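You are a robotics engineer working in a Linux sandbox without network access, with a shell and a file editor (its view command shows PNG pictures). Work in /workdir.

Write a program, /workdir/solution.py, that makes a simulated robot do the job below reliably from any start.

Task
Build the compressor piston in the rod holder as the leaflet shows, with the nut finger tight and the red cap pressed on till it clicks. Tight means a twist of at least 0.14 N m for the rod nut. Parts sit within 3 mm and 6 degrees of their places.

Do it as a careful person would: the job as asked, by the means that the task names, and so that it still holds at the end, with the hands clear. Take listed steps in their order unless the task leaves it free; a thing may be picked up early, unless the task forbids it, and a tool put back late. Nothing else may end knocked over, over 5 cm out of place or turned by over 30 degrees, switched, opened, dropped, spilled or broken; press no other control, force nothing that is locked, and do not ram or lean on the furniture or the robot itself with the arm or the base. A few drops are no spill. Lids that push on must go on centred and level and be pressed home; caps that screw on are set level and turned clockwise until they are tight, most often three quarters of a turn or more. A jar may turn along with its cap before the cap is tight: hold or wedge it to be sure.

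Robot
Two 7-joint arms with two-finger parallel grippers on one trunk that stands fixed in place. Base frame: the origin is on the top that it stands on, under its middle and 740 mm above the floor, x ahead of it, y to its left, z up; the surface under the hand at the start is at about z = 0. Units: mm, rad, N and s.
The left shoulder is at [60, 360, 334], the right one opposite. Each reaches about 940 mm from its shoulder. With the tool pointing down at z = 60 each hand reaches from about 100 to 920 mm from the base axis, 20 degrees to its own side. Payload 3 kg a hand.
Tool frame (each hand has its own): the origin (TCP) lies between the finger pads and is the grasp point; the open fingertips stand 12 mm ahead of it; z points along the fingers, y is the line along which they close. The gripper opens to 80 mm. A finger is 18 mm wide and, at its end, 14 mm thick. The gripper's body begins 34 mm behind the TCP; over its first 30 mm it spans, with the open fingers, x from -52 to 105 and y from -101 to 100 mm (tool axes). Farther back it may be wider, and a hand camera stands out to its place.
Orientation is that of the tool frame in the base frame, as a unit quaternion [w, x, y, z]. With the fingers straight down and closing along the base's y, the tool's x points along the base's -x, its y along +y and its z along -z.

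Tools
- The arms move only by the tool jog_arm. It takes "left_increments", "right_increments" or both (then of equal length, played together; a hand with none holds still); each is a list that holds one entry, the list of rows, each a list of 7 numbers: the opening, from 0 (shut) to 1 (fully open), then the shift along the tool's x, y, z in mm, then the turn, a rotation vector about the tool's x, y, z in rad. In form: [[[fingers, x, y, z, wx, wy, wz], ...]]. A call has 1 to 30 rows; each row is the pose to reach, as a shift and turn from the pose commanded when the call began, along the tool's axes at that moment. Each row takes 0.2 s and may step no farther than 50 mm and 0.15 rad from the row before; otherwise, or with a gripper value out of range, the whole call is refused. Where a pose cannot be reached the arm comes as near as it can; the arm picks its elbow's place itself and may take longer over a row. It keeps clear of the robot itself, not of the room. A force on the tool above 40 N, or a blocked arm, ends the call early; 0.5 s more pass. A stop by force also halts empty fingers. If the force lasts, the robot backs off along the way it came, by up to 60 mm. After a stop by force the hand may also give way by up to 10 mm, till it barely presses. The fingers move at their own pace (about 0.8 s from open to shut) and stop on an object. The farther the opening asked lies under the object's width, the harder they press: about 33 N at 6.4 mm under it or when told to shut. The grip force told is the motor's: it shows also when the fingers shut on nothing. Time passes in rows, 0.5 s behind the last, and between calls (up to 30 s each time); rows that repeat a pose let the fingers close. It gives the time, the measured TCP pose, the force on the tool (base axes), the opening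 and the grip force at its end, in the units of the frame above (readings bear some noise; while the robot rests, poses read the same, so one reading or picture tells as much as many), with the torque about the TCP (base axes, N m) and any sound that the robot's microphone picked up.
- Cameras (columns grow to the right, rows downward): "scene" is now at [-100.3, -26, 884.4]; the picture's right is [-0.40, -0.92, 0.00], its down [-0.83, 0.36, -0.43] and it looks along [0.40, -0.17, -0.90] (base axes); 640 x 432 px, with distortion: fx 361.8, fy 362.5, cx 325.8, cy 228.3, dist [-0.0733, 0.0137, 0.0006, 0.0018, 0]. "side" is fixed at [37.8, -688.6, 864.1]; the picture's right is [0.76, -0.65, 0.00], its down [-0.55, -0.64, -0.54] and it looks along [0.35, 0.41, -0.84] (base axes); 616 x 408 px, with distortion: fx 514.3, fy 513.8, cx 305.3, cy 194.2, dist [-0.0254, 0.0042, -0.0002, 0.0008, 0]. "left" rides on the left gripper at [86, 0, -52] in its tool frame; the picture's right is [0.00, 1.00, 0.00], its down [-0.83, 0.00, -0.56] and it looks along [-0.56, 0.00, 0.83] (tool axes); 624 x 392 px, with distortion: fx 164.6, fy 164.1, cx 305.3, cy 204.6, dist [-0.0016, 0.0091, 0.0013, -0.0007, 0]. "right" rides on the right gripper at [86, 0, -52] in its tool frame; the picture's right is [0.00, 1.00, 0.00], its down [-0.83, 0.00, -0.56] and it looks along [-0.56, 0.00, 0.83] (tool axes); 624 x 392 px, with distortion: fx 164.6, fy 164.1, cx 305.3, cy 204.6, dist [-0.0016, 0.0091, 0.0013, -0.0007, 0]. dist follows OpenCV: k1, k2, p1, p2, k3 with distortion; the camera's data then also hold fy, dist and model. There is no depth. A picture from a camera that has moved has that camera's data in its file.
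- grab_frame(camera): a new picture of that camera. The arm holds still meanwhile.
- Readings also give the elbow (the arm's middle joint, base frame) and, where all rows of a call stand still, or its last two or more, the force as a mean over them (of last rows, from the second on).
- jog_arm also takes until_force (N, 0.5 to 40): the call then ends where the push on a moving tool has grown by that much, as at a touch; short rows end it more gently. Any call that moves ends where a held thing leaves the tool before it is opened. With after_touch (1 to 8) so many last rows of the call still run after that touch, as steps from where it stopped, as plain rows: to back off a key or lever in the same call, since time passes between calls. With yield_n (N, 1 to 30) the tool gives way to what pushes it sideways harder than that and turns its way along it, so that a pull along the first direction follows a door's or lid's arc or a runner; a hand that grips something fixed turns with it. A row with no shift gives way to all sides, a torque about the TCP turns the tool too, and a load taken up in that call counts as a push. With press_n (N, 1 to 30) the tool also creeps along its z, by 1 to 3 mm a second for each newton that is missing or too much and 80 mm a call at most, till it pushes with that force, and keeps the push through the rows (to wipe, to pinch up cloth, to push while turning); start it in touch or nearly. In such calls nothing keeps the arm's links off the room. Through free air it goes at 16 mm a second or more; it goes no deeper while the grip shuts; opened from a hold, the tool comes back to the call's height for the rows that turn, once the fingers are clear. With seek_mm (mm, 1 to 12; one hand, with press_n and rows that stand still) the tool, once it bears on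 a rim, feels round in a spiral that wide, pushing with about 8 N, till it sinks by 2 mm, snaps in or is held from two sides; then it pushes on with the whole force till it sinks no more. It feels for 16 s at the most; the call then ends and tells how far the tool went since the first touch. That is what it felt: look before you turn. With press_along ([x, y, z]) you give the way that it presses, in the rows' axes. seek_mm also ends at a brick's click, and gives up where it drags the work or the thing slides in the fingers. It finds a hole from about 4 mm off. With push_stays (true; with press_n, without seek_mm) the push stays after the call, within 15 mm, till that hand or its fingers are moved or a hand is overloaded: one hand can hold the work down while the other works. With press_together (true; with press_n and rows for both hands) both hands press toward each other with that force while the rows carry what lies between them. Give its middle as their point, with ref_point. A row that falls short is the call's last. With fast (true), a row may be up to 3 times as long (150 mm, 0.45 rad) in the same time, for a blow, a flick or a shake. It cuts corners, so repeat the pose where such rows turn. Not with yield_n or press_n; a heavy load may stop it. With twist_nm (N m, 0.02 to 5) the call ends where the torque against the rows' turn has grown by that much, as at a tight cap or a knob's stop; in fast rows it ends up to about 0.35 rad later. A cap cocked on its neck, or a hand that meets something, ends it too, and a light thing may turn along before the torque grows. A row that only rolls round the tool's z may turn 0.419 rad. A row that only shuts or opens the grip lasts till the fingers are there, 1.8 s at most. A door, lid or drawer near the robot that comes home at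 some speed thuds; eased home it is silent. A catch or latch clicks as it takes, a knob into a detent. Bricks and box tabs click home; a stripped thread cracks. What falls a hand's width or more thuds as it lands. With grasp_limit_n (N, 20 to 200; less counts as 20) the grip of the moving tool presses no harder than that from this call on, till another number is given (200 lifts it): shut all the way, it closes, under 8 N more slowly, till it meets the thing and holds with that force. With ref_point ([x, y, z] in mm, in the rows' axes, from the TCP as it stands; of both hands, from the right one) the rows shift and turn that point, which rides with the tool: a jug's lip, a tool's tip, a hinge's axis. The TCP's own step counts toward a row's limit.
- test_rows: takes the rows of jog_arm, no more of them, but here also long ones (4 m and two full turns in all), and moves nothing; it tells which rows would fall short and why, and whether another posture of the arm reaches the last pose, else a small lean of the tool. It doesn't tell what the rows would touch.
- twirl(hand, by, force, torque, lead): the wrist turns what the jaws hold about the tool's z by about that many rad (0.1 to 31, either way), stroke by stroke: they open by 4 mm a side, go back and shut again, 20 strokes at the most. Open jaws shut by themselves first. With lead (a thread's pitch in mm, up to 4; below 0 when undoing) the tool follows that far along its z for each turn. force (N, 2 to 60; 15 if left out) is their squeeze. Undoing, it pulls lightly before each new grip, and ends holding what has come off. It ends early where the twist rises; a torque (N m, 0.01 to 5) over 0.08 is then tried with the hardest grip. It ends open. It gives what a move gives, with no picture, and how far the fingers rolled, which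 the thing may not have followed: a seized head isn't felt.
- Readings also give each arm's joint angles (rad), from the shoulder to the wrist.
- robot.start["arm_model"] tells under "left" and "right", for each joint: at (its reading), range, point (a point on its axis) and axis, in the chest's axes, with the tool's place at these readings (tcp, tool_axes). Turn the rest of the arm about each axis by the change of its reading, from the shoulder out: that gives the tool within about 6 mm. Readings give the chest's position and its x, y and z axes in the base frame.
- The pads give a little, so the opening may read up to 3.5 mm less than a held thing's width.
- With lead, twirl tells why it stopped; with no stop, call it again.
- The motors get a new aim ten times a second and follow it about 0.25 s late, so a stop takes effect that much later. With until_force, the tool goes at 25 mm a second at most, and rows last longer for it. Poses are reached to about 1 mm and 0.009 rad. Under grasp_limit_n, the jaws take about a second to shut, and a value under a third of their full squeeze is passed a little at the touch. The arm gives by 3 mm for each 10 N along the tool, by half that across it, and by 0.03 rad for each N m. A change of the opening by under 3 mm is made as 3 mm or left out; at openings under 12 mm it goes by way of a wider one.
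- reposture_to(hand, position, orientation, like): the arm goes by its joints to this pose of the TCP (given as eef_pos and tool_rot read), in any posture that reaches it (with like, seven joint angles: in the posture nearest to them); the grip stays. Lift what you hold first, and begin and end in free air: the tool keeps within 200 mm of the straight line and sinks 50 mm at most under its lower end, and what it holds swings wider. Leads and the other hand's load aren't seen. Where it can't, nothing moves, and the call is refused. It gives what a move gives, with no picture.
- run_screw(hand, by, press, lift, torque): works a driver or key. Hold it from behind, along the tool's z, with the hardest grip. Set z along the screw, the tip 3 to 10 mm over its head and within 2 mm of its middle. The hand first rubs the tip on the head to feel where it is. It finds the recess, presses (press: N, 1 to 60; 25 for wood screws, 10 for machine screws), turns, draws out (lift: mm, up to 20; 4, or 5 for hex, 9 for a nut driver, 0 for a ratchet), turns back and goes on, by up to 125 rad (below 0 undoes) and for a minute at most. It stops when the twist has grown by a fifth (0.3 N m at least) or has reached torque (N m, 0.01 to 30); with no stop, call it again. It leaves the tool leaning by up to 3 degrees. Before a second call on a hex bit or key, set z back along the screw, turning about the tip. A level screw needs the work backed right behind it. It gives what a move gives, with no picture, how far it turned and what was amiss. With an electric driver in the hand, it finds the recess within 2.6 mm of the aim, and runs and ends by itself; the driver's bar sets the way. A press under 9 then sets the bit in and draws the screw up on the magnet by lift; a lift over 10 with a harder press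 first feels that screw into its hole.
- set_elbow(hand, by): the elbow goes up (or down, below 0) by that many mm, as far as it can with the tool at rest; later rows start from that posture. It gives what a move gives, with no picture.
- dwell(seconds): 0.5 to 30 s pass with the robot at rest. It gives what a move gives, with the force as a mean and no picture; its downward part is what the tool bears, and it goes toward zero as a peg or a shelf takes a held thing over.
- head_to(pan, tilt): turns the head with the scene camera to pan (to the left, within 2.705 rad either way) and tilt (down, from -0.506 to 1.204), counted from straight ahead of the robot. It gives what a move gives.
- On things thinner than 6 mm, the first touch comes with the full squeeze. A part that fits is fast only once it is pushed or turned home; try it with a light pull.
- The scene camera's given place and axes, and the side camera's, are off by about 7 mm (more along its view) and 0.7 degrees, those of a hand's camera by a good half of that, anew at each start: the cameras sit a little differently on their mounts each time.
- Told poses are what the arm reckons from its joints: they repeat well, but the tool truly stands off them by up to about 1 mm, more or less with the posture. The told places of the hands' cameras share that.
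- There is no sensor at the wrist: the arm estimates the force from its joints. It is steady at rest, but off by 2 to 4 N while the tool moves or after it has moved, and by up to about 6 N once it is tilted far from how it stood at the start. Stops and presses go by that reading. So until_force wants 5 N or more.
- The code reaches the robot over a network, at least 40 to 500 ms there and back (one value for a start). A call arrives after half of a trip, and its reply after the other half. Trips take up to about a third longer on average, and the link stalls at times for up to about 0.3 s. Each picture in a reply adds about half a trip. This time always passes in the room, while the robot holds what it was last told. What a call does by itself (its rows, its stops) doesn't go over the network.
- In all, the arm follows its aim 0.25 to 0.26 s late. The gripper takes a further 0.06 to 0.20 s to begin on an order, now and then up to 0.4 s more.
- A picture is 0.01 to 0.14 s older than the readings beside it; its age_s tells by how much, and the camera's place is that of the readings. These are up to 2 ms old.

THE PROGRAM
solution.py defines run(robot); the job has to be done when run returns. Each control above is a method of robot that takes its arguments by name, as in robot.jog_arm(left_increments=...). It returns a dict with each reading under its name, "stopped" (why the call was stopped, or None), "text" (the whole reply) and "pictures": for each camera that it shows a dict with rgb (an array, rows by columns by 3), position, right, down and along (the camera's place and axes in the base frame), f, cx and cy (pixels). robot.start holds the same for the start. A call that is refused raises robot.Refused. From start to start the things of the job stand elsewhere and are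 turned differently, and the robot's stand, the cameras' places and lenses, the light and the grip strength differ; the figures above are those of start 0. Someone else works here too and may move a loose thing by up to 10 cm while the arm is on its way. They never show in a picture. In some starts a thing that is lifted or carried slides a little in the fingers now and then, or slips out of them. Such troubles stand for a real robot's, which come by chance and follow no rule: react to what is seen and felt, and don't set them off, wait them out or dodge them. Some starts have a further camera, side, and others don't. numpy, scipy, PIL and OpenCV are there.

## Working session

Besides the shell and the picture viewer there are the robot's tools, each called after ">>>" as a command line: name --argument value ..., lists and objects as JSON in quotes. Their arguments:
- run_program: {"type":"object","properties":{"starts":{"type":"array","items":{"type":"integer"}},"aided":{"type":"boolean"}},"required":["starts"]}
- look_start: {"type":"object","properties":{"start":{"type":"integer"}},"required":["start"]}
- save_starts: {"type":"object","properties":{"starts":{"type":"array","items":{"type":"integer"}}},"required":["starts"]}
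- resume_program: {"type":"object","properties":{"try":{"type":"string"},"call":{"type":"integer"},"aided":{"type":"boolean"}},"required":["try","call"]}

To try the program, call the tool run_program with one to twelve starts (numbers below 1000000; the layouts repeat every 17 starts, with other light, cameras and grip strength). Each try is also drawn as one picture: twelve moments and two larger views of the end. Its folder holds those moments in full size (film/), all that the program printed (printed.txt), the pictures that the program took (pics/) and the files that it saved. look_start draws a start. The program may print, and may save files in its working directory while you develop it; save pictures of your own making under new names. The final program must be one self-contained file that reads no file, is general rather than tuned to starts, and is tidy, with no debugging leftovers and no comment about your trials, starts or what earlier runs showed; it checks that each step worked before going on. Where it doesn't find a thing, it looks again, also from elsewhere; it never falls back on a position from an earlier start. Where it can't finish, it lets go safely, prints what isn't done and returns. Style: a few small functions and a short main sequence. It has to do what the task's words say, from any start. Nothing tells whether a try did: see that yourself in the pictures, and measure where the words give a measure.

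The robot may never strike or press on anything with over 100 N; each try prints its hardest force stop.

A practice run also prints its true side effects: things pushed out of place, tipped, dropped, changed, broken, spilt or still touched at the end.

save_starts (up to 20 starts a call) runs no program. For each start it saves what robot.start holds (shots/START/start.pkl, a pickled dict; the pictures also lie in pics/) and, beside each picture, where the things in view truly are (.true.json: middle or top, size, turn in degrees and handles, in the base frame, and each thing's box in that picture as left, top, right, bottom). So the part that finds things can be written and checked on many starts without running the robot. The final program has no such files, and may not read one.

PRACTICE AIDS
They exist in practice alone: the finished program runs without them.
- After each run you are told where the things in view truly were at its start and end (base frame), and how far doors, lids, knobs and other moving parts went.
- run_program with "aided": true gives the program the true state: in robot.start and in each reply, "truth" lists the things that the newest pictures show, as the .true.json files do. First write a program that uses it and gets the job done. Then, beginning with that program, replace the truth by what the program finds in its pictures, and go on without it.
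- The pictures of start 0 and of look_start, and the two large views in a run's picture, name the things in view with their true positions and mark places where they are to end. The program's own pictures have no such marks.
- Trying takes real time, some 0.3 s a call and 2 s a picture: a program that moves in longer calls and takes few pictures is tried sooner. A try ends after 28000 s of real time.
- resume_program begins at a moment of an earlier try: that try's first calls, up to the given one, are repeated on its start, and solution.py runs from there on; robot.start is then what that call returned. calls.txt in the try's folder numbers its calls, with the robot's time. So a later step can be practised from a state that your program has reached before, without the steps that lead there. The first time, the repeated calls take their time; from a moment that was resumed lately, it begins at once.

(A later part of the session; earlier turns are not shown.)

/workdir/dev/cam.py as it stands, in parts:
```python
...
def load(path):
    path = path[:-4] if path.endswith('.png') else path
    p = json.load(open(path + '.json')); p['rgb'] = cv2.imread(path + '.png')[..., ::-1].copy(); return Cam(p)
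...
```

>>> run_program --starts '[55,56,57,58,59,60]' --aided true

```text
start 55: the program ran to its end; ended at 739 s after 371 calls; force stops 0; side effects: none; picture: runs/025_start55/film.png
truly, at the start (base frame, mm): piston rod middle [505.0, 419.0, 103.0], turned -102.0 degrees; bottom plate middle [381.0, 336.0, 10.0], turned -83.0 degrees; rider band middle [259.0, -97.0, 6.0], turned -91.0 degrees; ring carrier middle [289.0, 313.0, 7.0], turned -95.0 degrees; scraper ring middle [396.0, 20.0, 4.0], turned -100.0 degrees; ring carrier middle [245.0, 399.0, 7.0], turned -95.0 degrees; sealing ring middle [201.0, 202.0, 4.0], turned -64.0 degrees; ring carrier middle [182.0, 544.0, 7.0], turned -114.0 degrees; sealing ring middle [211.0, 30.0, 4.0], turned -124.0 degrees; band carrier middle [400.0, 453.0, 9.0], turned -88.0 degrees; rider band middle [368.0, -97.0, 6.0], turned -88.0 degrees; dowel pin middle [494.0, 370.0, 21.0], turned -102.0 degrees; dowel pin middle [488.0, 341.0, 21.0], turned -102.0 degrees; top plate middle [298.0, 500.0, 5.0], turned -121.0 degrees; rod washer middle [481.0, 310.0, 20.0], turned -102.0 degrees; rod nut middle [330.0, 117.0, 6.0], turned -101.0 degrees
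truly, at the end (base frame, mm): piston rod middle [360.0, 220.0, 103.0], turned -90.0 degrees; bottom plate middle [360.0, 220.0, 90.0], turned -114.0 degrees; rider band middle [360.0, 220.0, 151.0], turned -91.0 degrees; ring carrier middle [360.0, 220.0, 107.0], turned -173.0 degrees; scraper ring middle [360.0, 220.0, 109.0], turned 3.0 degrees; ring carrier middle [360.0, 220.0, 133.0], turned -126.0 degrees; sealing ring middle [360.0, 220.0, 122.0], turned -2.0 degrees; ring carrier middle [360.0, 220.0, 120.0], turned 170.0 degrees; sealing ring middle [360.0, 220.0, 136.0], turned -96.0 degrees; band carrier middle [360.0, 220.0, 149.0], turned -91.0 degrees; rider band middle [360.0, 220.0, 94.0], turned 16.0 degrees; dowel pin middle [360.0, 236.0, 155.0], turned -128.0 degrees; dowel pin middle [360.0, 203.0, 155.0], turned 57.0 degrees; top plate middle [360.0, 220.0, 162.0], turned -89.0 degrees; rod washer middle [360.0, 220.0, 169.0], turned -145.0 degrees; rod nut middle [360.0, 220.0, 177.0], turned -86.0 degrees
done
robot time 739.4 calls 371 cpu 36

start 56: the program ran to its end; ended at 606 s after 324 calls; force stops 0; side effects: cp dowel0 is still touched; picture: runs/025_start56/film.png
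truly, at the start (base frame, mm): piston rod middle [518.0, 31.0, 103.0], turned -98.0 degrees; bottom plate middle [218.0, -186.0, 10.0], turned -116.0 degrees; rider band middle [234.0, -510.0, 6.0], turned -72.0 degrees; ring carrier middle [186.0, -47.0, 7.0], turned -87.0 degrees; scraper ring middle [335.0, -392.0, 4.0], turned -62.0 degrees; ring carrier middle [248.0, 27.0, 7.0], turned -96.0 degrees; sealing ring middle [215.0, -302.0, 4.0], turned -79.0 degrees; ring carrier middle [213.0, 122.0, 7.0], turned -97.0 degrees; sealing ring middle [213.0, -426.0, 4.0], turned -96.0 degrees; band carrier middle [324.0, 33.0, 9.0], turned -100.0 degrees; rider band middle [414.0, -497.0, 6.0], turned -123.0 degrees; dowel pin middle [512.0, -19.0, 21.0], turned -98.0 degrees; dowel pin middle [508.0, -48.0, 21.0], turned -98.0 degrees; top plate middle [407.0, 136.0, 5.0], turned -114.0 degrees; rod washer middle [504.0, -80.0, 20.0], turned -98.0 degrees; rod nut middle [388.0, -272.0, 6.0], turned -89.0 degrees
truly, at the end (base frame, mm): piston rod middle [360.0, -180.0, 103.0], turned -90.0 degrees; bottom plate middle [360.0, -180.0, 90.0], turned -161.0 degrees; rider band middle [360.0, -180.0, 151.0], turned -33.0 degrees; ring carrier middle [360.0, -180.0, 107.0], turned -88.0 degrees; scraper ring middle [360.0, -180.0, 109.0], turned -17.0 degrees; ring carrier middle [360.0, -180.0, 120.0], turned -128.0 degrees; sealing ring middle [360.0, -180.0, 123.0], turned -81.0 degrees; ring carrier middle [360.0, -180.0, 134.0], turned -72.0 degrees; sealing ring middle [360.0, -180.0, 136.0], turned -51.0 degrees; band carrier middle [360.0, -180.0, 149.0], turned -113.0 degrees; rider band middle [360.0, -180.0, 94.0], turned 26.0 degrees; dowel pin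 middle [359.0, -199.0, 217.0], turned 104.0 degrees; dowel pin middle [507.0, -48.0, 21.0], turned -97.0 degrees; top plate middle [407.0, 136.0, 5.0], turned -114.0 degrees; rod washer middle [503.0, -80.0, 20.0], turned -97.0 degrees; rod nut middle [388.0, -272.0, 6.0], turned -89.0 degrees
ring carrier 127 it is not where it was
dowel pin 145 it does not go down onto its seat
robot time 606.3 calls 324 cpu 33

start 57: the program ran to its end; ended at 210 s after 136 calls; force stops 0; side effects: none; picture: runs/025_start57/film.png
truly, at the start (base frame, mm): piston rod middle [450.0, 479.0, 103.0], turned -103.0 degrees; bottom plate middle [320.0, 329.0, 10.0], turned -75.0 degrees; rider band middle [160.0, -48.0, 6.0], turned -95.0 degrees; ring carrier middle [228.0, 220.0, 7.0], turned -105.0 degrees; scraper ring middle [343.0, 42.0, 4.0], turned -80.0 degrees; ring carrier middle [232.0, 378.0, 7.0], turned -83.0 degrees; sealing ring middle [234.0, 94.0, 4.0], turned -104.0 degrees; ring carrier middle [232.0, 568.0, 7.0], turned -123.0 degrees; sealing ring middle [260.0, 9.0, 4.0], turned -85.0 degrees; band carrier middle [314.0, 410.0, 9.0], turned -86.0 degrees; rider band middle [302.0, -78.0, 6.0], turned -64.0 degrees; dowel pin middle [438.0, 431.0, 21.0], turned -103.0 degrees; dowel pin middle [431.0, 402.0, 21.0], turned -103.0 degrees; top plate middle [326.0, 505.0, 5.0], turned -97.0 degrees; rod washer middle [424.0, 370.0, 20.0], turned -103.0 degrees; rod nut middle [387.0, 125.0, 6.0], turned -90.0 degrees
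truly, at the end (base frame, mm): piston rod middle [360.0, 220.0, 103.0], turned -90.0 degrees; bottom plate middle [360.0, 220.0, 90.0], turned -121.0 degrees; rider band middle [160.0, -48.0, 6.0], turned -95.0 degrees; ring carrier middle [360.0, 220.0, 107.0], turned -26.0 degrees; scraper ring middle [360.0, 220.0, 109.0], turned 9.0 degrees; ring carrier middle [232.0, 378.0, 7.0], turned -83.0 degrees; sealing ring middle [234.0, 94.0, 4.0], turned -104.0 degrees; ring carrier middle [237.0, 565.0, 7.0], turned -127.0 degrees; sealing ring middle [260.0, 9.0, 4.0], turned -85.0 degrees; band carrier middle [314.0, 410.0, 9.0], turned -86.0 degrees; rider band middle [359.0, 220.0, 94.0], turned -65.0 degrees; dowel pin middle [438.0, 431.0, 21.0], turned -103.0 degrees; dowel pin middle [431.0, 402.0, 21.0], turned -103.0 degrees; top plate middle [326.0, 505.0, 5.0], turned -97.0 degrees; rod washer middle [424.0, 370.0, 20.0], turned -103.0 degrees; rod nut middle [387.0, 125.0, 6.0], turned -90.0 degrees
ring carrier 113.5 e held thing left the tool; the commanded pose is now the measured one
robot time 210.3 calls 136 cpu 15

start 58: the program ran to its end; ended at 1009 s after 483 calls; force stops 0; side effects: none; picture: runs/025_start58/film.png
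truly, at the start (base frame, mm): piston rod middle [490.0, 357.0, 103.0], turned -108.0 degrees; bottom plate middle [347.0, 352.0, 10.0], turned -89.0 degrees; rider band middle [200.0, -101.0, 6.0], turned -67.0 degrees; ring carrier middle [169.0, 271.0, 7.0], turned -53.0 degrees; scraper ring middle [366.0, 12.0, 4.0], turned -85.0 degrees; ring carrier middle [187.0, 366.0, 7.0], turned -128.0 degrees; sealing ring middle [183.0, 170.0, 4.0], turned -60.0 degrees; ring carrier middle [178.0, 483.0, 7.0], turned -108.0 degrees; sealing ring middle [271.0, 18.0, 4.0], turned -86.0 degrees; band carrier middle [415.0, 469.0, 9.0], turned -77.0 degrees; rider band middle [329.0, -85.0, 6.0], turned -96.0 degrees; dowel pin middle [474.0, 309.0, 21.0], turned -108.0 degrees; dowel pin middle [465.0, 281.0, 21.0], turned -108.0 degrees; top plate middle [343.0, 561.0, 5.0], turned -93.0 degrees; rod washer middle [455.0, 250.0, 20.0], turned -108.0 degrees; rod nut middle [268.0, 156.0, 6.0], turned -55.0 degrees
truly, at the end (base frame, mm): piston rod middle [360.0, 220.0, 103.0], turned -90.0 degrees; bottom plate middle [360.0, 220.0, 90.0], turned -133.0 degrees; rider band middle [360.0, 220.0, 151.0], turned -67.0 degrees; ring carrier middle [360.0, 220.0, 107.0], turned -40.0 degrees; scraper ring middle [360.0, 220.0, 109.0], turned 20.0 degrees; ring carrier middle [360.0, 220.0, 120.0], turned -129.0 degrees; sealing ring middle [360.0, 220.0, 122.0], turned -30.0 degrees; ring carrier middle [360.0, 220.0, 133.0], turned -169.0 degrees; sealing ring middle [360.0, 220.0, 136.0], turned -72.0 degrees; band carrier middle [360.0, 220.0, 149.0], turned -90.0 degrees; rider band middle [360.0, 220.0, 94.0], turned -79.0 degrees; top plate middle [360.0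, 220.0, 162.0], turned 90.0 degrees; rod washer middle [360.0, 221.0, 169.0], turned 176.0 degrees; rod nut middle [360.0, 220.0, 177.0], turned -25.0 degrees; thread cap middle [360.0, 220.0, 193.0], turned -45.0 degrees; leaflet middle [589.0, -120.0, 133.0], turned -82.0 degrees
cap 186 e held thing left the tool; the commanded pose is now the measured one
cap 186 it is nowhere to be seen
cap 186 it is nowhere to be seen
robot time 1008.2 calls 483 cpu 47

start 59: the program ran to its end; ended at 792 s after 396 calls; force stops 0; side effects: none; picture: runs/025_start59/film.png
truly, at the start (base frame, mm): piston rod middle [474.0, 389.0, 103.0], turned -96.0 degrees; bottom plate middle [257.0, 240.0, 10.0], turned -112.0 degrees; rider band middle [151.0, -23.0, 6.0], turned -105.0 degrees; ring carrier middle [178.0, 219.0, 7.0], turned -93.0 degrees; scraper ring middle [368.0, -7.0, 4.0], turned -109.0 degrees; ring carrier middle [222.0, 389.0, 7.0], turned -112.0 degrees; sealing ring middle [180.0, 107.0, 4.0], turned -98.0 degrees; ring carrier middle [125.0, 466.0, 7.0], turned -103.0 degrees; sealing ring middle [260.0, 23.0, 4.0], turned -67.0 degrees; band carrier middle [319.0, 382.0, 9.0], turned -64.0 degrees; rider band middle [259.0, -103.0, 6.0], turned -67.0 degrees; dowel pin middle [470.0, 339.0, 21.0], turned -96.0 degrees; dowel pin middle [467.0, 309.0, 21.0], turned -96.0 degrees; top plate middle [390.0, 506.0, 5.0], turned -59.0 degrees; rod washer middle [464.0, 277.0, 20.0], turned -96.0 degrees; rod nut middle [260.0, 116.0, 6.0], turned -118.0 degrees
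truly, at the end (base frame, mm): piston rod middle [360.0, 220.0, 103.0], turned -91.0 degrees; bottom plate middle [360.0, 220.0, 90.0], turned -23.0 degrees; rider band middle [360.0, 220.0, 94.0], turned -76.0 degrees; ring carrier middle [359.0, 220.0, 107.0], turned -80.0 degrees; scraper ring middle [359.0, 220.0, 109.0], turned -20.0 degrees; ring carrier middle [360.0, 220.0, 120.0], turned -144.0 degrees; sealing ring middle [359.0, 220.0, 122.0], turned -56.0 degrees; ring carrier middle [360.0, 220.0, 133.0], turned 167.0 degrees; sealing ring middle [359.0, 220.0, 136.0], turned -79.0 degrees; band carrier middle [360.0, 220.0, 149.0], turned -91.0 degrees; rider band middle [359.0, 220.0, 151.0], turned -37.0 degrees; dowel pin middle [360.0, 237.0, 155.0], turned -145.0 degrees; dowel pin middle [359.0, 204.0, 155.0], turned 70.0 degrees; top plate middle [360.0, 220.0, 162.0], turned -91.0 degrees; rod washer middle [359.0, 220.0, 169.0], turned -163.0 degrees; rod nut middle [360.0, 220.0, 177.0], turned -86.0 degrees
ring carrier 127 it is not where it was
done
robot time 791.8 calls 396 cpu 38

start 60: the program ran to its end; ended at 283 s after 88 calls; force stops 0; side effects: cp rod is still touched; picture: runs/025_start60/film.png
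truly, at the start (base frame, mm): piston rod middle [520.0, 476.0, 103.0], turned -105.0 degrees; bottom plate middle [278.0, 261.0, 10.0], turned -96.0 degrees; rider band middle [257.0, -71.0, 6.0], turned -63.0 degrees; ring carrier middle [177.0, 213.0, 7.0], turned -91.0 degrees; scraper ring middle [361.0, 0.0, 4.0], turned -109.0 degrees; ring carrier middle [210.0, 396.0, 7.0], turned -83.0 degrees; sealing ring middle [206.0, 131.0, 4.0], turned -70.0 degrees; ring carrier middle [150.0, 504.0, 7.0], turned -64.0 degrees; sealing ring middle [210.0, 39.0, 4.0], turned -117.0 degrees; band carrier middle [362.0, 334.0, 9.0], turned -64.0 degrees; rider band middle [404.0, -102.0, 6.0], turned -100.0 degrees; dowel pin middle [507.0, 428.0, 21.0], turned -105.0 degrees; dowel pin middle [499.0, 399.0, 21.0], turned -105.0 degrees; top plate middle [331.0, 431.0, 5.0], turned -73.0 degrees; rod washer middle [491.0, 368.0, 20.0], turned -105.0 degrees; rod nut middle [407.0, 132.0, 6.0], turned -66.0 degrees
truly, at the end (base frame, mm): piston rod middle [384.0, 244.0, 156.0], turned -82.0 degrees; bottom plate middle [278.0, 261.0, 10.0], turned -96.0 degrees; rider band middle [257.0, -71.0, 6.0], turned -63.0 degrees; ring carrier middle [177.0, 213.0, 7.0], turned -91.0 degrees; scraper ring middle [361.0, 0.0, 4.0], turned -109.0 degrees; ring carrier middle [210.0, 396.0, 7.0], turned -83.0 degrees; sealing ring middle [206.0, 131.0, 4.0], turned -70.0 degrees; ring carrier middle [150.0, 504.0, 7.0], turned -64.0 degrees; sealing ring middle [210.0, 39.0, 4.0], turned -117.0 degrees; band carrier middle [362.0, 334.0, 9.0], turned -64.0 degrees; rider band middle [404.0, -102.0, 6.0], turned -100.0 degrees; top plate middle [331.0, 431.0, 5.0], turned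 -73.0 degrees; rod washer middle [491.0, 368.0, 20.0], turned -105.0 degrees; rod nut middle [407.0, 132.0, 6.0], turned -66.0 degrees; thread cap middle [284.0, 207.0, 7.0], turned -89.0 degrees; setting block middle [507.0, 426.0, 18.0], turned -105.0 degrees
rod 10 it does not go down onto its seat
robot time 282.5 calls 88 cpu 10
```

```bash
cd /workdir; dev/lg 025_start56 "STEP band" | head -40; echo ==57; tail -8 runs/025_start57/log.txt | cut -c1-200; echo ==58; dev/lg 025_start58 "STEP nut"; echo ==60; dev/lg 025_start60 | head -24; echo; grep -h slid runs/025_start5[5789]/log.txt | cut -c8- | tr -d ' ' | tr '\n' ' '
```

```text
STEP band carrier 0 140
  spot band carrier [323.05, 33.28, 0.0, 1.4, 0.0] 0.56 1.27
  spot band carrier [323.12, 33.31, 0.0, 4.54, 0.0] 0.62 0.07
  width 45.2
  held [-0.41, 0.36, 0.07, -0.01, 0.02] 0.6
  held [-0.03, 0.26, -0.68, 0.04, -0.0] 0.43
  slid [0.38, 0.26, -0.75, 0.04, -0.03]
  goal [359.05, -180.09, 0.0, -1.57, 0.0] 0.52
  lower [0.22, 0.3, -0.76] F
STEP rider band 0 145
  spot rider band [233.86, -509.94, 0.0, 0.0, 0.0] 0.76 1.94
  spot rider band [233.66, -510.0, 0.0, 0.0, 0.0] 0.69 0.21
  width 54.8
  held [0.1, -0.39, -0.44, 0.0, -0.05] 0.66
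  held [0.29, -0.04, -0.52, 0.0, -0.01] 0.56
  slid [0.19, -0.04, -0.07, 0.0, 0.04]
  goal [359.1, -180.11, 0.0, -1.57, 0.0] 0.54
  lower [-0.09, -0.13, 0.45] F
STEP dowel pin -17 145
  spot dowel pin [511.37, -18.91, 10.0, -1.7, 0.0] 0.6 0.42
  spot dowel pin [511.26, -18.72, 10.0, -1.7, 0.0] 0.56 0.21
  width 4.6
  held [-0.04, 0.1, -4.04, 0.0, 0.01] 0.22
  held [0.16, -0.85, 0.33, 0.0, -0.01] 0.49
  slid [0.2, -0.85, 4.37, 0.0, -0.02]
  goal [359.29, -178.63, 0.0, -1.58, 0.0] 0.44
  lower [0.65, 0.08, 15.79] F
  felt [2.75, 1.28, 4.09]
  lower [3.05, 1.38, 4.19] F
  felt [1.85, 1.18, 3.99]
  lower [0.75, 1.08, 4.09] F
  held [0.05, 0.25, -0.09, 0.0, 0.0] 0.29
  slid [0.1, 0.25, 3.95, 0.0, -0.01]
  goal [359.2, -178.42, 0.0, -1.62, 0.0] 0.44
  lower [0.81, 0.26, 8.31] F
  felt [-0.39, -0.24, 8.01]
  lower [-0.89, -0.04, 8.11] F
  felt [1.31, 0.06, 7.61]
  lower [1.51, 0.36, 7.71] F
  held [0.08, -0.2, 2.16, 0.0, 0.0] 0.35
==57
132 jog_arm l pick/go t 206.8 p [232.6, 569.2, 21.7] w 66.0 F [0.3, -0.7, 1.1] q [-0.5, 0.39, -0.31, 2.59, 0.11, 0.9, -0.14]  
133 jog_arm l pick/grip t 208.5 p [233.0, 570.3, 21.5] w 40.9 F [-0.9, -1.7, 0.5] q [-0.5, 0.39, -0.31, 2.58, 0.11, 0.91, -0.15]  
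  width 40.9
134 PIC pick/look
  held [-0.44, 0.41, -0.75, 0.0, -0.03] 0.51
135 jog_arm l pick/go t 210.3 p [232.9, 570.3, 64.2] w 24.8 F [0.3, -0.6, -1.2] q [-0.48, 0.25, -0.35, 2.62, 0.05, 1.0, -0.11]  
TROUBLE the arm stopped: stopped in row 6 (left hand): the held thing left the tool; the commanded pose is now the measured one
136 PIC look
==58
STEP nut 0 171
  spot nut [267.37, 156.7, 0.0, 0.08, 0.0] 0.62 0.94
  spot nut [267.54, 156.84, 0.0, 1.14, 0.0] 0.64 0.21
  width 18.2
  held [1.12, -0.07, -0.66, -0.01, -0.05] 0.55
  held [1.78, 0.77, -0.8, 0.02, -0.09] 0.53
  slid [0.66, 0.77, -0.14, 0.02, -0.04]
  goal [359.38, 221.42, 0.0, -1.56, 0.0] 0.5
  lower [0.67, -0.09, 0.01] F
  nut [0.7, -0.29, -1.81, -0.02, 0.0] 0.53
  twirl [359.6, 219.5, 191.4] None
  twirl [358.9, 219.0, 186.9] None
  twirl [359.8, 217.2, 186.4] the twist at the wrist rose to the torque asked for
  nut [0.72, -1.12, -12.69, 0.64, 0.0] 0.3
STEP cap 0 186
  spot cap [293.63, 220.18, 0.0, 0.0, 0.0] 0.77 0.41
  spot cap [294.29, 219.95, 0.0, 0.0, 0.0] 0.7 0.69
  width 17.9
  held [1.32, -0.82, -7.12, 0.0, -0.05] 0.65
  held [0.47, 0.53, -0.66, 0.0, -0.04] 0.69
  slid [-0.86, 0.53, 6.46, 0.0, 0.01]
  goal [360.15, 221.08, 0.0, -1.56, 0.0] 0.4
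  lower [-0.14, -0.09, 7.26] F
  felt [1.66, -0.29, 7.26]
  lower [1.66, -0.79, 7.26] F
  felt [-0.84, 0.01, 7.26]
  lower [-0.34, 0.41, 7.36] F
TROUBLE the arm stopped: the held thing left the tool
TROUBLE it is nowhere to be seen
TROUBLE it is nowhere to be seen
==60
fixtures [0.8399999737739563, 0.7200000286102295, 0.6600000262260437] [360.0, 214.0, 0.0, -1.54, 0.0] [504.0, 420.0, 0.0, -1.86, 0.0] [476.0, -64.0, 0
holder [360.47, 219.02, 0.0, -1.57, 0.0] 0.42
mount [2.35, -1.12, -6.81, -7.76, 3.34, -1.3]
rack [520.51, 475.59, 0.0, -1.84, 0.0] 0.51 334.54 [493.11, 375.3, 0.0, 1.31, 0.0] 0.29 -9.73
STEP rod 0 10
  spot rod [519.8, 474.93, 10.0, -1.84, 0.0] 0.54 0.97
  spot rod [519.82, 475.0, 10.0, -1.84, 0.0] 0.55 0.08
  width 11.8
  held [1.7, -0.77, -0.28, 0.0, -0.0] 0.43
  held [-0.21, -0.53, -1.61, 0.0, 0.01] 0.42
  slid [-1.92, -0.53, -1.33, 0.0, 0.01]
  goal [359.48, 217.99, 0.0, -1.57, 0.0] 0.32
  lower [0.62, -0.24, 31.06] F
  felt [-1.28, -1.04, 30.26]
  lower [-1.38, -0.84, 30.16] F
  felt [-3.08, -0.84, 30.06]
  lower [-3.58, -0.74, 30.16] F
  held [2.26, -0.42, -0.04, 0.0, 0.02] 0.45
  slid [0.55, -0.42, 0.24, 0.0, 0.02]
  goal [359.93, 218.11, 0.0, -1.57, 0.0] 0.34
  lower [0.28, 0.23, 30.74] F
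  felt [-0.52, -2.97, 30.54]
  lower [-0.72, -2.77, 30.54] F
  felt [-3.02, -2.87, 30.54]

[-0.55,0.03,-0.03,0.0,0.0] [0.16,-0.65,-0.98,0.0,-0.02] [-0.94,-0.7,0.09,0.0,-0.01] [-0.67,-0.7,-2.28,0.0,0.01] [-0.92,-0.93,0.07,0.0,-0.02] [0.36,-0.67,0.33,0.0,0.0] [-1.39,-1.19,-0.52,0.0,0.06] [0.43,-0.73,1.02,0.0,-0.01] [-0.2,-0.96,0.41,0.0,0.06] [0.53,-0.22,-0.43,0.02,-0.01] [0.32,-0.68,-0.08,0.0,0.01] [0.07,-0.77,-2.53,0.0,-0.02] [-0.01,0.54,-0.08,0.0,0.03] [0.6,0.42,0.24,-0.01,0.03] [1.19,-0.67,0.44,0.0,-0.04] [0.71,-0.94,-1.48,0.01,-0.01] [-0.02,-1.25,-0.82,0.0,0.01] [0.42,0.37,-0.77,0.0,0.01] [0.02,1.27,-0.04,0.0,-0.03] [0.48,0.69,0.16,0.0,0.02] [0.68,0.72,0.33,0.0,-0.04] [0.52,0.98,0.79,0.0,-0.0] [0.46,-0.03,0.81,0.0,-0.0] [-0.56,0.54,0.61,0.0,-0.04] [0.38,0.33,0.23,0.0,0.02] [0.67,0.39,2.44,0.0,-0.06] [0.64,0.04,0.33,0.0,-0.06] [0.59,0.67,0.0,0.0,-0.01] [0.14,0.63,-0.75,0.0,0.01] [0.38,0.56,1.03,0.0,0.07] [-0.27,0.68,-0.31,0.0,-0.01] [0.6,0.74,-0.16,0.0,0.06] [0.47,0.92,-0.27,0.02,0.0] [0.66,0.41,-0.33,0.0,0.0] [-0.04,-0.1,-3.21,0.0,-0.01] [0.03,-0.47,-4.71,0.0,-0.01] [-1.75,-0.48,0.75,0.0,0.03] [-0.14,0.78,-1.65,0.0,-0.05] [0.66,0.77,-0.14,0.02,-0.04] [-0.86,0.53,6.46,0.0,0.01] [0.31,0.21,-0.73,0.0,0.0] [0.19,0.81,1.49,0.0,-0.04] [0.52,0.93,0.73,0.0,0.02] [-0.25,0.94,0.02,0.0,-0.0] [-0.04,0.89,-0.01,0.0,-0.01] [0.11,1.01,0.91,0.0,-0.02] [-0.01,1.05,0.78,0.0,0.06] [-0.54,1.16,0.37,0.0,-0.01] [-1.34,1.0,-0.96,0.0,0.07] [-0.45,0.74,-0.88,-0.01,0.01] [0.61,0.85,0.1,0.0,0.02] [0.02,0.34,-2.12,0.0,-0.03] [0.08,0.14,-1.77,0.0,-0.0] [-0.25,1.06,0.93,0.02,0.03] [-1.96,0.8,2.27,0.0,0.09] [0.31,1.16,0.18,0.03,-0.01] [-0.15,1.49,0.86,0.0,0.0] 
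```

```bash
cd /workdir; cat > dev/tr.py <<'E'
"""tr.py RUN NAME [first last]: truth of a thing in each picture, beside the tool pose"""
from lib import *
import sys
d=glob.glob('/workdir/runs/'+sys.argv[1]+'*')[0]; lo,hi=(int(sys.argv[3]),int(sys.argv[4])) if len(sys.argv)>3 else (0,9999)
for f in sorted(glob.glob(d+'/p[0-9]*.pkl')):
    n=int(f.split('/p')[-1][:-4])
    if lo<=n<=hi:
        i=pickle.load(open(f,'rb')); R=i['R']; yaw=np.degrees(np.arctan2(-R[0,1],R[1,1]))
        print(n,i['who'][-22:],i['p'],round(yaw,1),'w',i['w'],[(t['centre'],t['yaw'],t['tilt']) for t in i['truth'] if sys.argv[2] in t['name']])
E
dev/py dev/tr.py 025_start60 "piston rod" 28 99; dev/py dev/tr.py 025_start56 "band car" 225 330
```

```text
28 ind_fixtures/view/look [317.7 202.3 108. ] 14.9 w 80.0 [([520.0, 476.0, 103.0], -105.0, 0)]
32 pick/spot/look [520.  475.5 208.1] 30.0 w 44.1 [([520.0, 476.0, 103.0], -105.0, 0)]
35 pick/spot/look [519.4 475.4 166.4] 30.0 w 44.1 [([520.0, 476.0, 103.0], -105.0, 0)]
38 pick/look [519.5 474.2 165.4] 30.0 w 11.8 [([521.0, 476.0, 103.0], -105.0, 0)]
43 place/aim/look [385.  243.8 218.8] 45.5 w 11.6 [([386.0, 245.0, 154.0], -84.0, 0)]
52 place/aim/look [384.2 244.2 217.4] 45.9 w 11.6 [([386.0, 246.0, 154.0], -79.0, 1)]
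61 place/aim/look [385.4 244.9 217.7] 46.1 w 11.6 [([387.0, 247.0, 154.0], -79.0, 0)]
70 place/aim/look [384.9 244.6 217.8] 45.6 w 11.6 [([387.0, 246.0, 154.0], -79.0, 1)]
79 place/aim/look [384.9 244.2 217.7] 45.4 w 11.6 [([387.0, 245.0, 154.0], -78.0, 1)]
88 look [384.3 243.8 219.7] 45.8 w 11.6 [([384.0, 244.0, 156.0], -82.0, 1)]
229 pick/spot/look [323.   33.9  65.1] 30.0 w 65.9 [([324.0, 33.0, 9.0], -100.0, 0)]
232 pick/spot/look [324.4  34.   23.4] 30.0 w 65.9 [([324.0, 33.0, 9.0], -100.0, 0)]
235 pick/look [324.4  34.1  23.5] 30.1 w 45.2 [([323.0, 34.0, 9.0], -100.0, 0)]
240 place/aim/look [ 413.4 -135.   229.1] 39.2 w 45.2 [([413.0, -136.0, 214.0], -91.0, 0)]
248 pick/spot/look [ 234.  -509.2   60.2] -44.7 w 72.2 [([360.0, -180.0, 149.0], -93.0, 0)]
251 pick/spot/look [ 234.3 -511.3   17.6] -45.2 w 72.2 [([360.0, -180.0, 149.0], -93.0, 0)]
254 pick/look [ 234.4 -511.2   17.6] -44.8 w 54.8 [([360.0, -180.0, 149.0], -93.0, 0)]
259 place/aim/look [ 428.6 -161.2  222.7] 14.9 w 54.8 [([360.0, -180.0, 149.0], -93.0, 0)]
267 pick/spot/look [509.5 -21.4  77.1] 60.1 w 19.6 [([360.0, -180.0, 149.0], -93.0, 0)]
270 pick/spot/look [509.8 -22.1  35.3] 60.0 w 19.6 [([360.0, -180.0, 149.0], -93.0, 0)]
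273 pick/look [509.9 -22.2  35.4] 60.0 w 4.6 [([360.0, -180.0, 149.0], -93.0, 0)]
279 place/aim/look [ 358.1 -194.2  230.2] -90.1 w 4.6 [([360.0, -180.0, 149.0], -93.0, 0)]
288 place/aim/look [ 359.  -195.1  230.6] -89.8 w 4.6 [([360.0, -180.0, 149.0], -95.0, 0)]
297 place/aim/look [ 358.4 -194.9  230.2] -90.4 w 4.9 [([360.0, -180.0, 149.0], -91.0, 0)]
306 place/aim/look [ 359.1 -195.2  230. ] -90.2 w 4.9 [([360.0, -180.0, 149.0], -102.0, 0)]
315 place/aim/look [ 359.7 -194.4  230.1] -89.8 w 4.9 [([360.0, -180.0, 149.0], -111.0, 0)]
324 look [ 359.4 -194.9  230.6] -89.9 w 4.9 [([360.0, -180.0, 149.0], -113.0, 0)]
```

```bash
cd /workdir; ls; ls dev; wc -l dev/s*.py; cat dev/mk; cat dev/s1_geom.py
```

```text
dev
pics
runs
shots
solution.py
start0
v
base.py
cam.py
dims.py
ds.py
e1.py
e2.py
e2lib.py
e3.py
e3lib.py
fake.py
kin.py
lg
lib.py
log.py
lp.py
mk
py
s1_geom.py
s2_vision.py
s3_motion.py
s4_job.py
shim.py
surv.py
tr.py
truths.py
x1.py
x2.py
   71 dev/s1_geom.py
  258 dev/s2_vision.py
  212 dev/s3_motion.py
  331 dev/s4_job.py
   39 dev/shim.py
    9 dev/surv.py
  920 total
#!/bin/bash
cd /workdir; cat dev/s1_geom.py dev/s2_vision.py dev/s3_motion.py dev/s4_job.py dev/shim.py > solution.py; python -c "import ast;ast.parse(open('solution.py').read())"; python -m pyflakes solution.py 2>/dev/null; wc -l solution.py
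"""Builds the compressor piston in its rod holder, with one arm and that arm's camera.

Lengths are mm and angles rad, in the base frame unless said otherwise. A pose is
(x, y, z, yaw, lean): the tool's place, and its wrist leaning by `lean` toward `yaw`.
Discs are held at a slant, so that the rod can pass through them and clear the hand.
"""
from collections import namedtuple
from copy import copy

import cv2
import numpy as np
from scipy.optimize import least_squares
from scipy.spatial.transform import Rotation


class Trouble(Exception):
    """A step could not be done."""


# ---------------------------------------------------------------- geometry

def turn(axis, angle):
    """Rotation matrices about the x, y or z axis (0, 1, 2)."""
    angle = np.asarray(angle, float)
    i, j = (axis + 1) % 3, (axis + 2) % 3
    matrix = np.zeros(angle.shape + (3, 3))
    matrix[..., axis, axis] = 1
    matrix[..., i, i] = matrix[..., j, j] = np.cos(angle)
    matrix[..., j, i], matrix[..., i, j] = np.sin(angle), -np.sin(angle)
    return matrix


def attitude(yaw, lean):
    return turn(2, yaw) @ turn(1, np.asarray(lean) + np.pi)


def wrap(angle, period=2 * np.pi):
    return (angle + period / 2) % period - period / 2


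def heading(yaw):
    return np.array([np.cos(yaw), np.sin(yaw)])


def pose_at(place, z, yaw, lean=0.0, point=(0, 0, 0)):
    """The pose that brings a point of the tool frame to a place and height."""
    return np.r_[np.r_[place[:2], z] - attitude(yaw, lean) @ point, yaw, lean]


def back_off(pose, distance):
    """A pose shifted toward the wrist, from which the camera sees past the fingers."""
    return pose + np.r_[distance * heading(pose[3]), 0, 0, 0]


def at_height(pose, z):
    pose = np.array(pose, float)
    pose[..., 2] = z
    return pose


# An obstacle is an upright prism on the table: a rectangle, grown by a radius.
Block = namedtuple('Block', 'x y top radius yaw half_length half_width', defaults=(0, 0, 0, 0))


def distance_to(block, points):
    local = (points - [block.x, block.y, block.top]) @ turn(2, block.yaw)
    beside = np.maximum(np.abs(local[..., :2]) - [block.half_length, block.half_width], 0)
    beside = np.maximum(np.linalg.norm(beside, axis=-1) - block.radius, 0)
    return np.hypot(beside, np.maximum(local[..., 2], 0))
```

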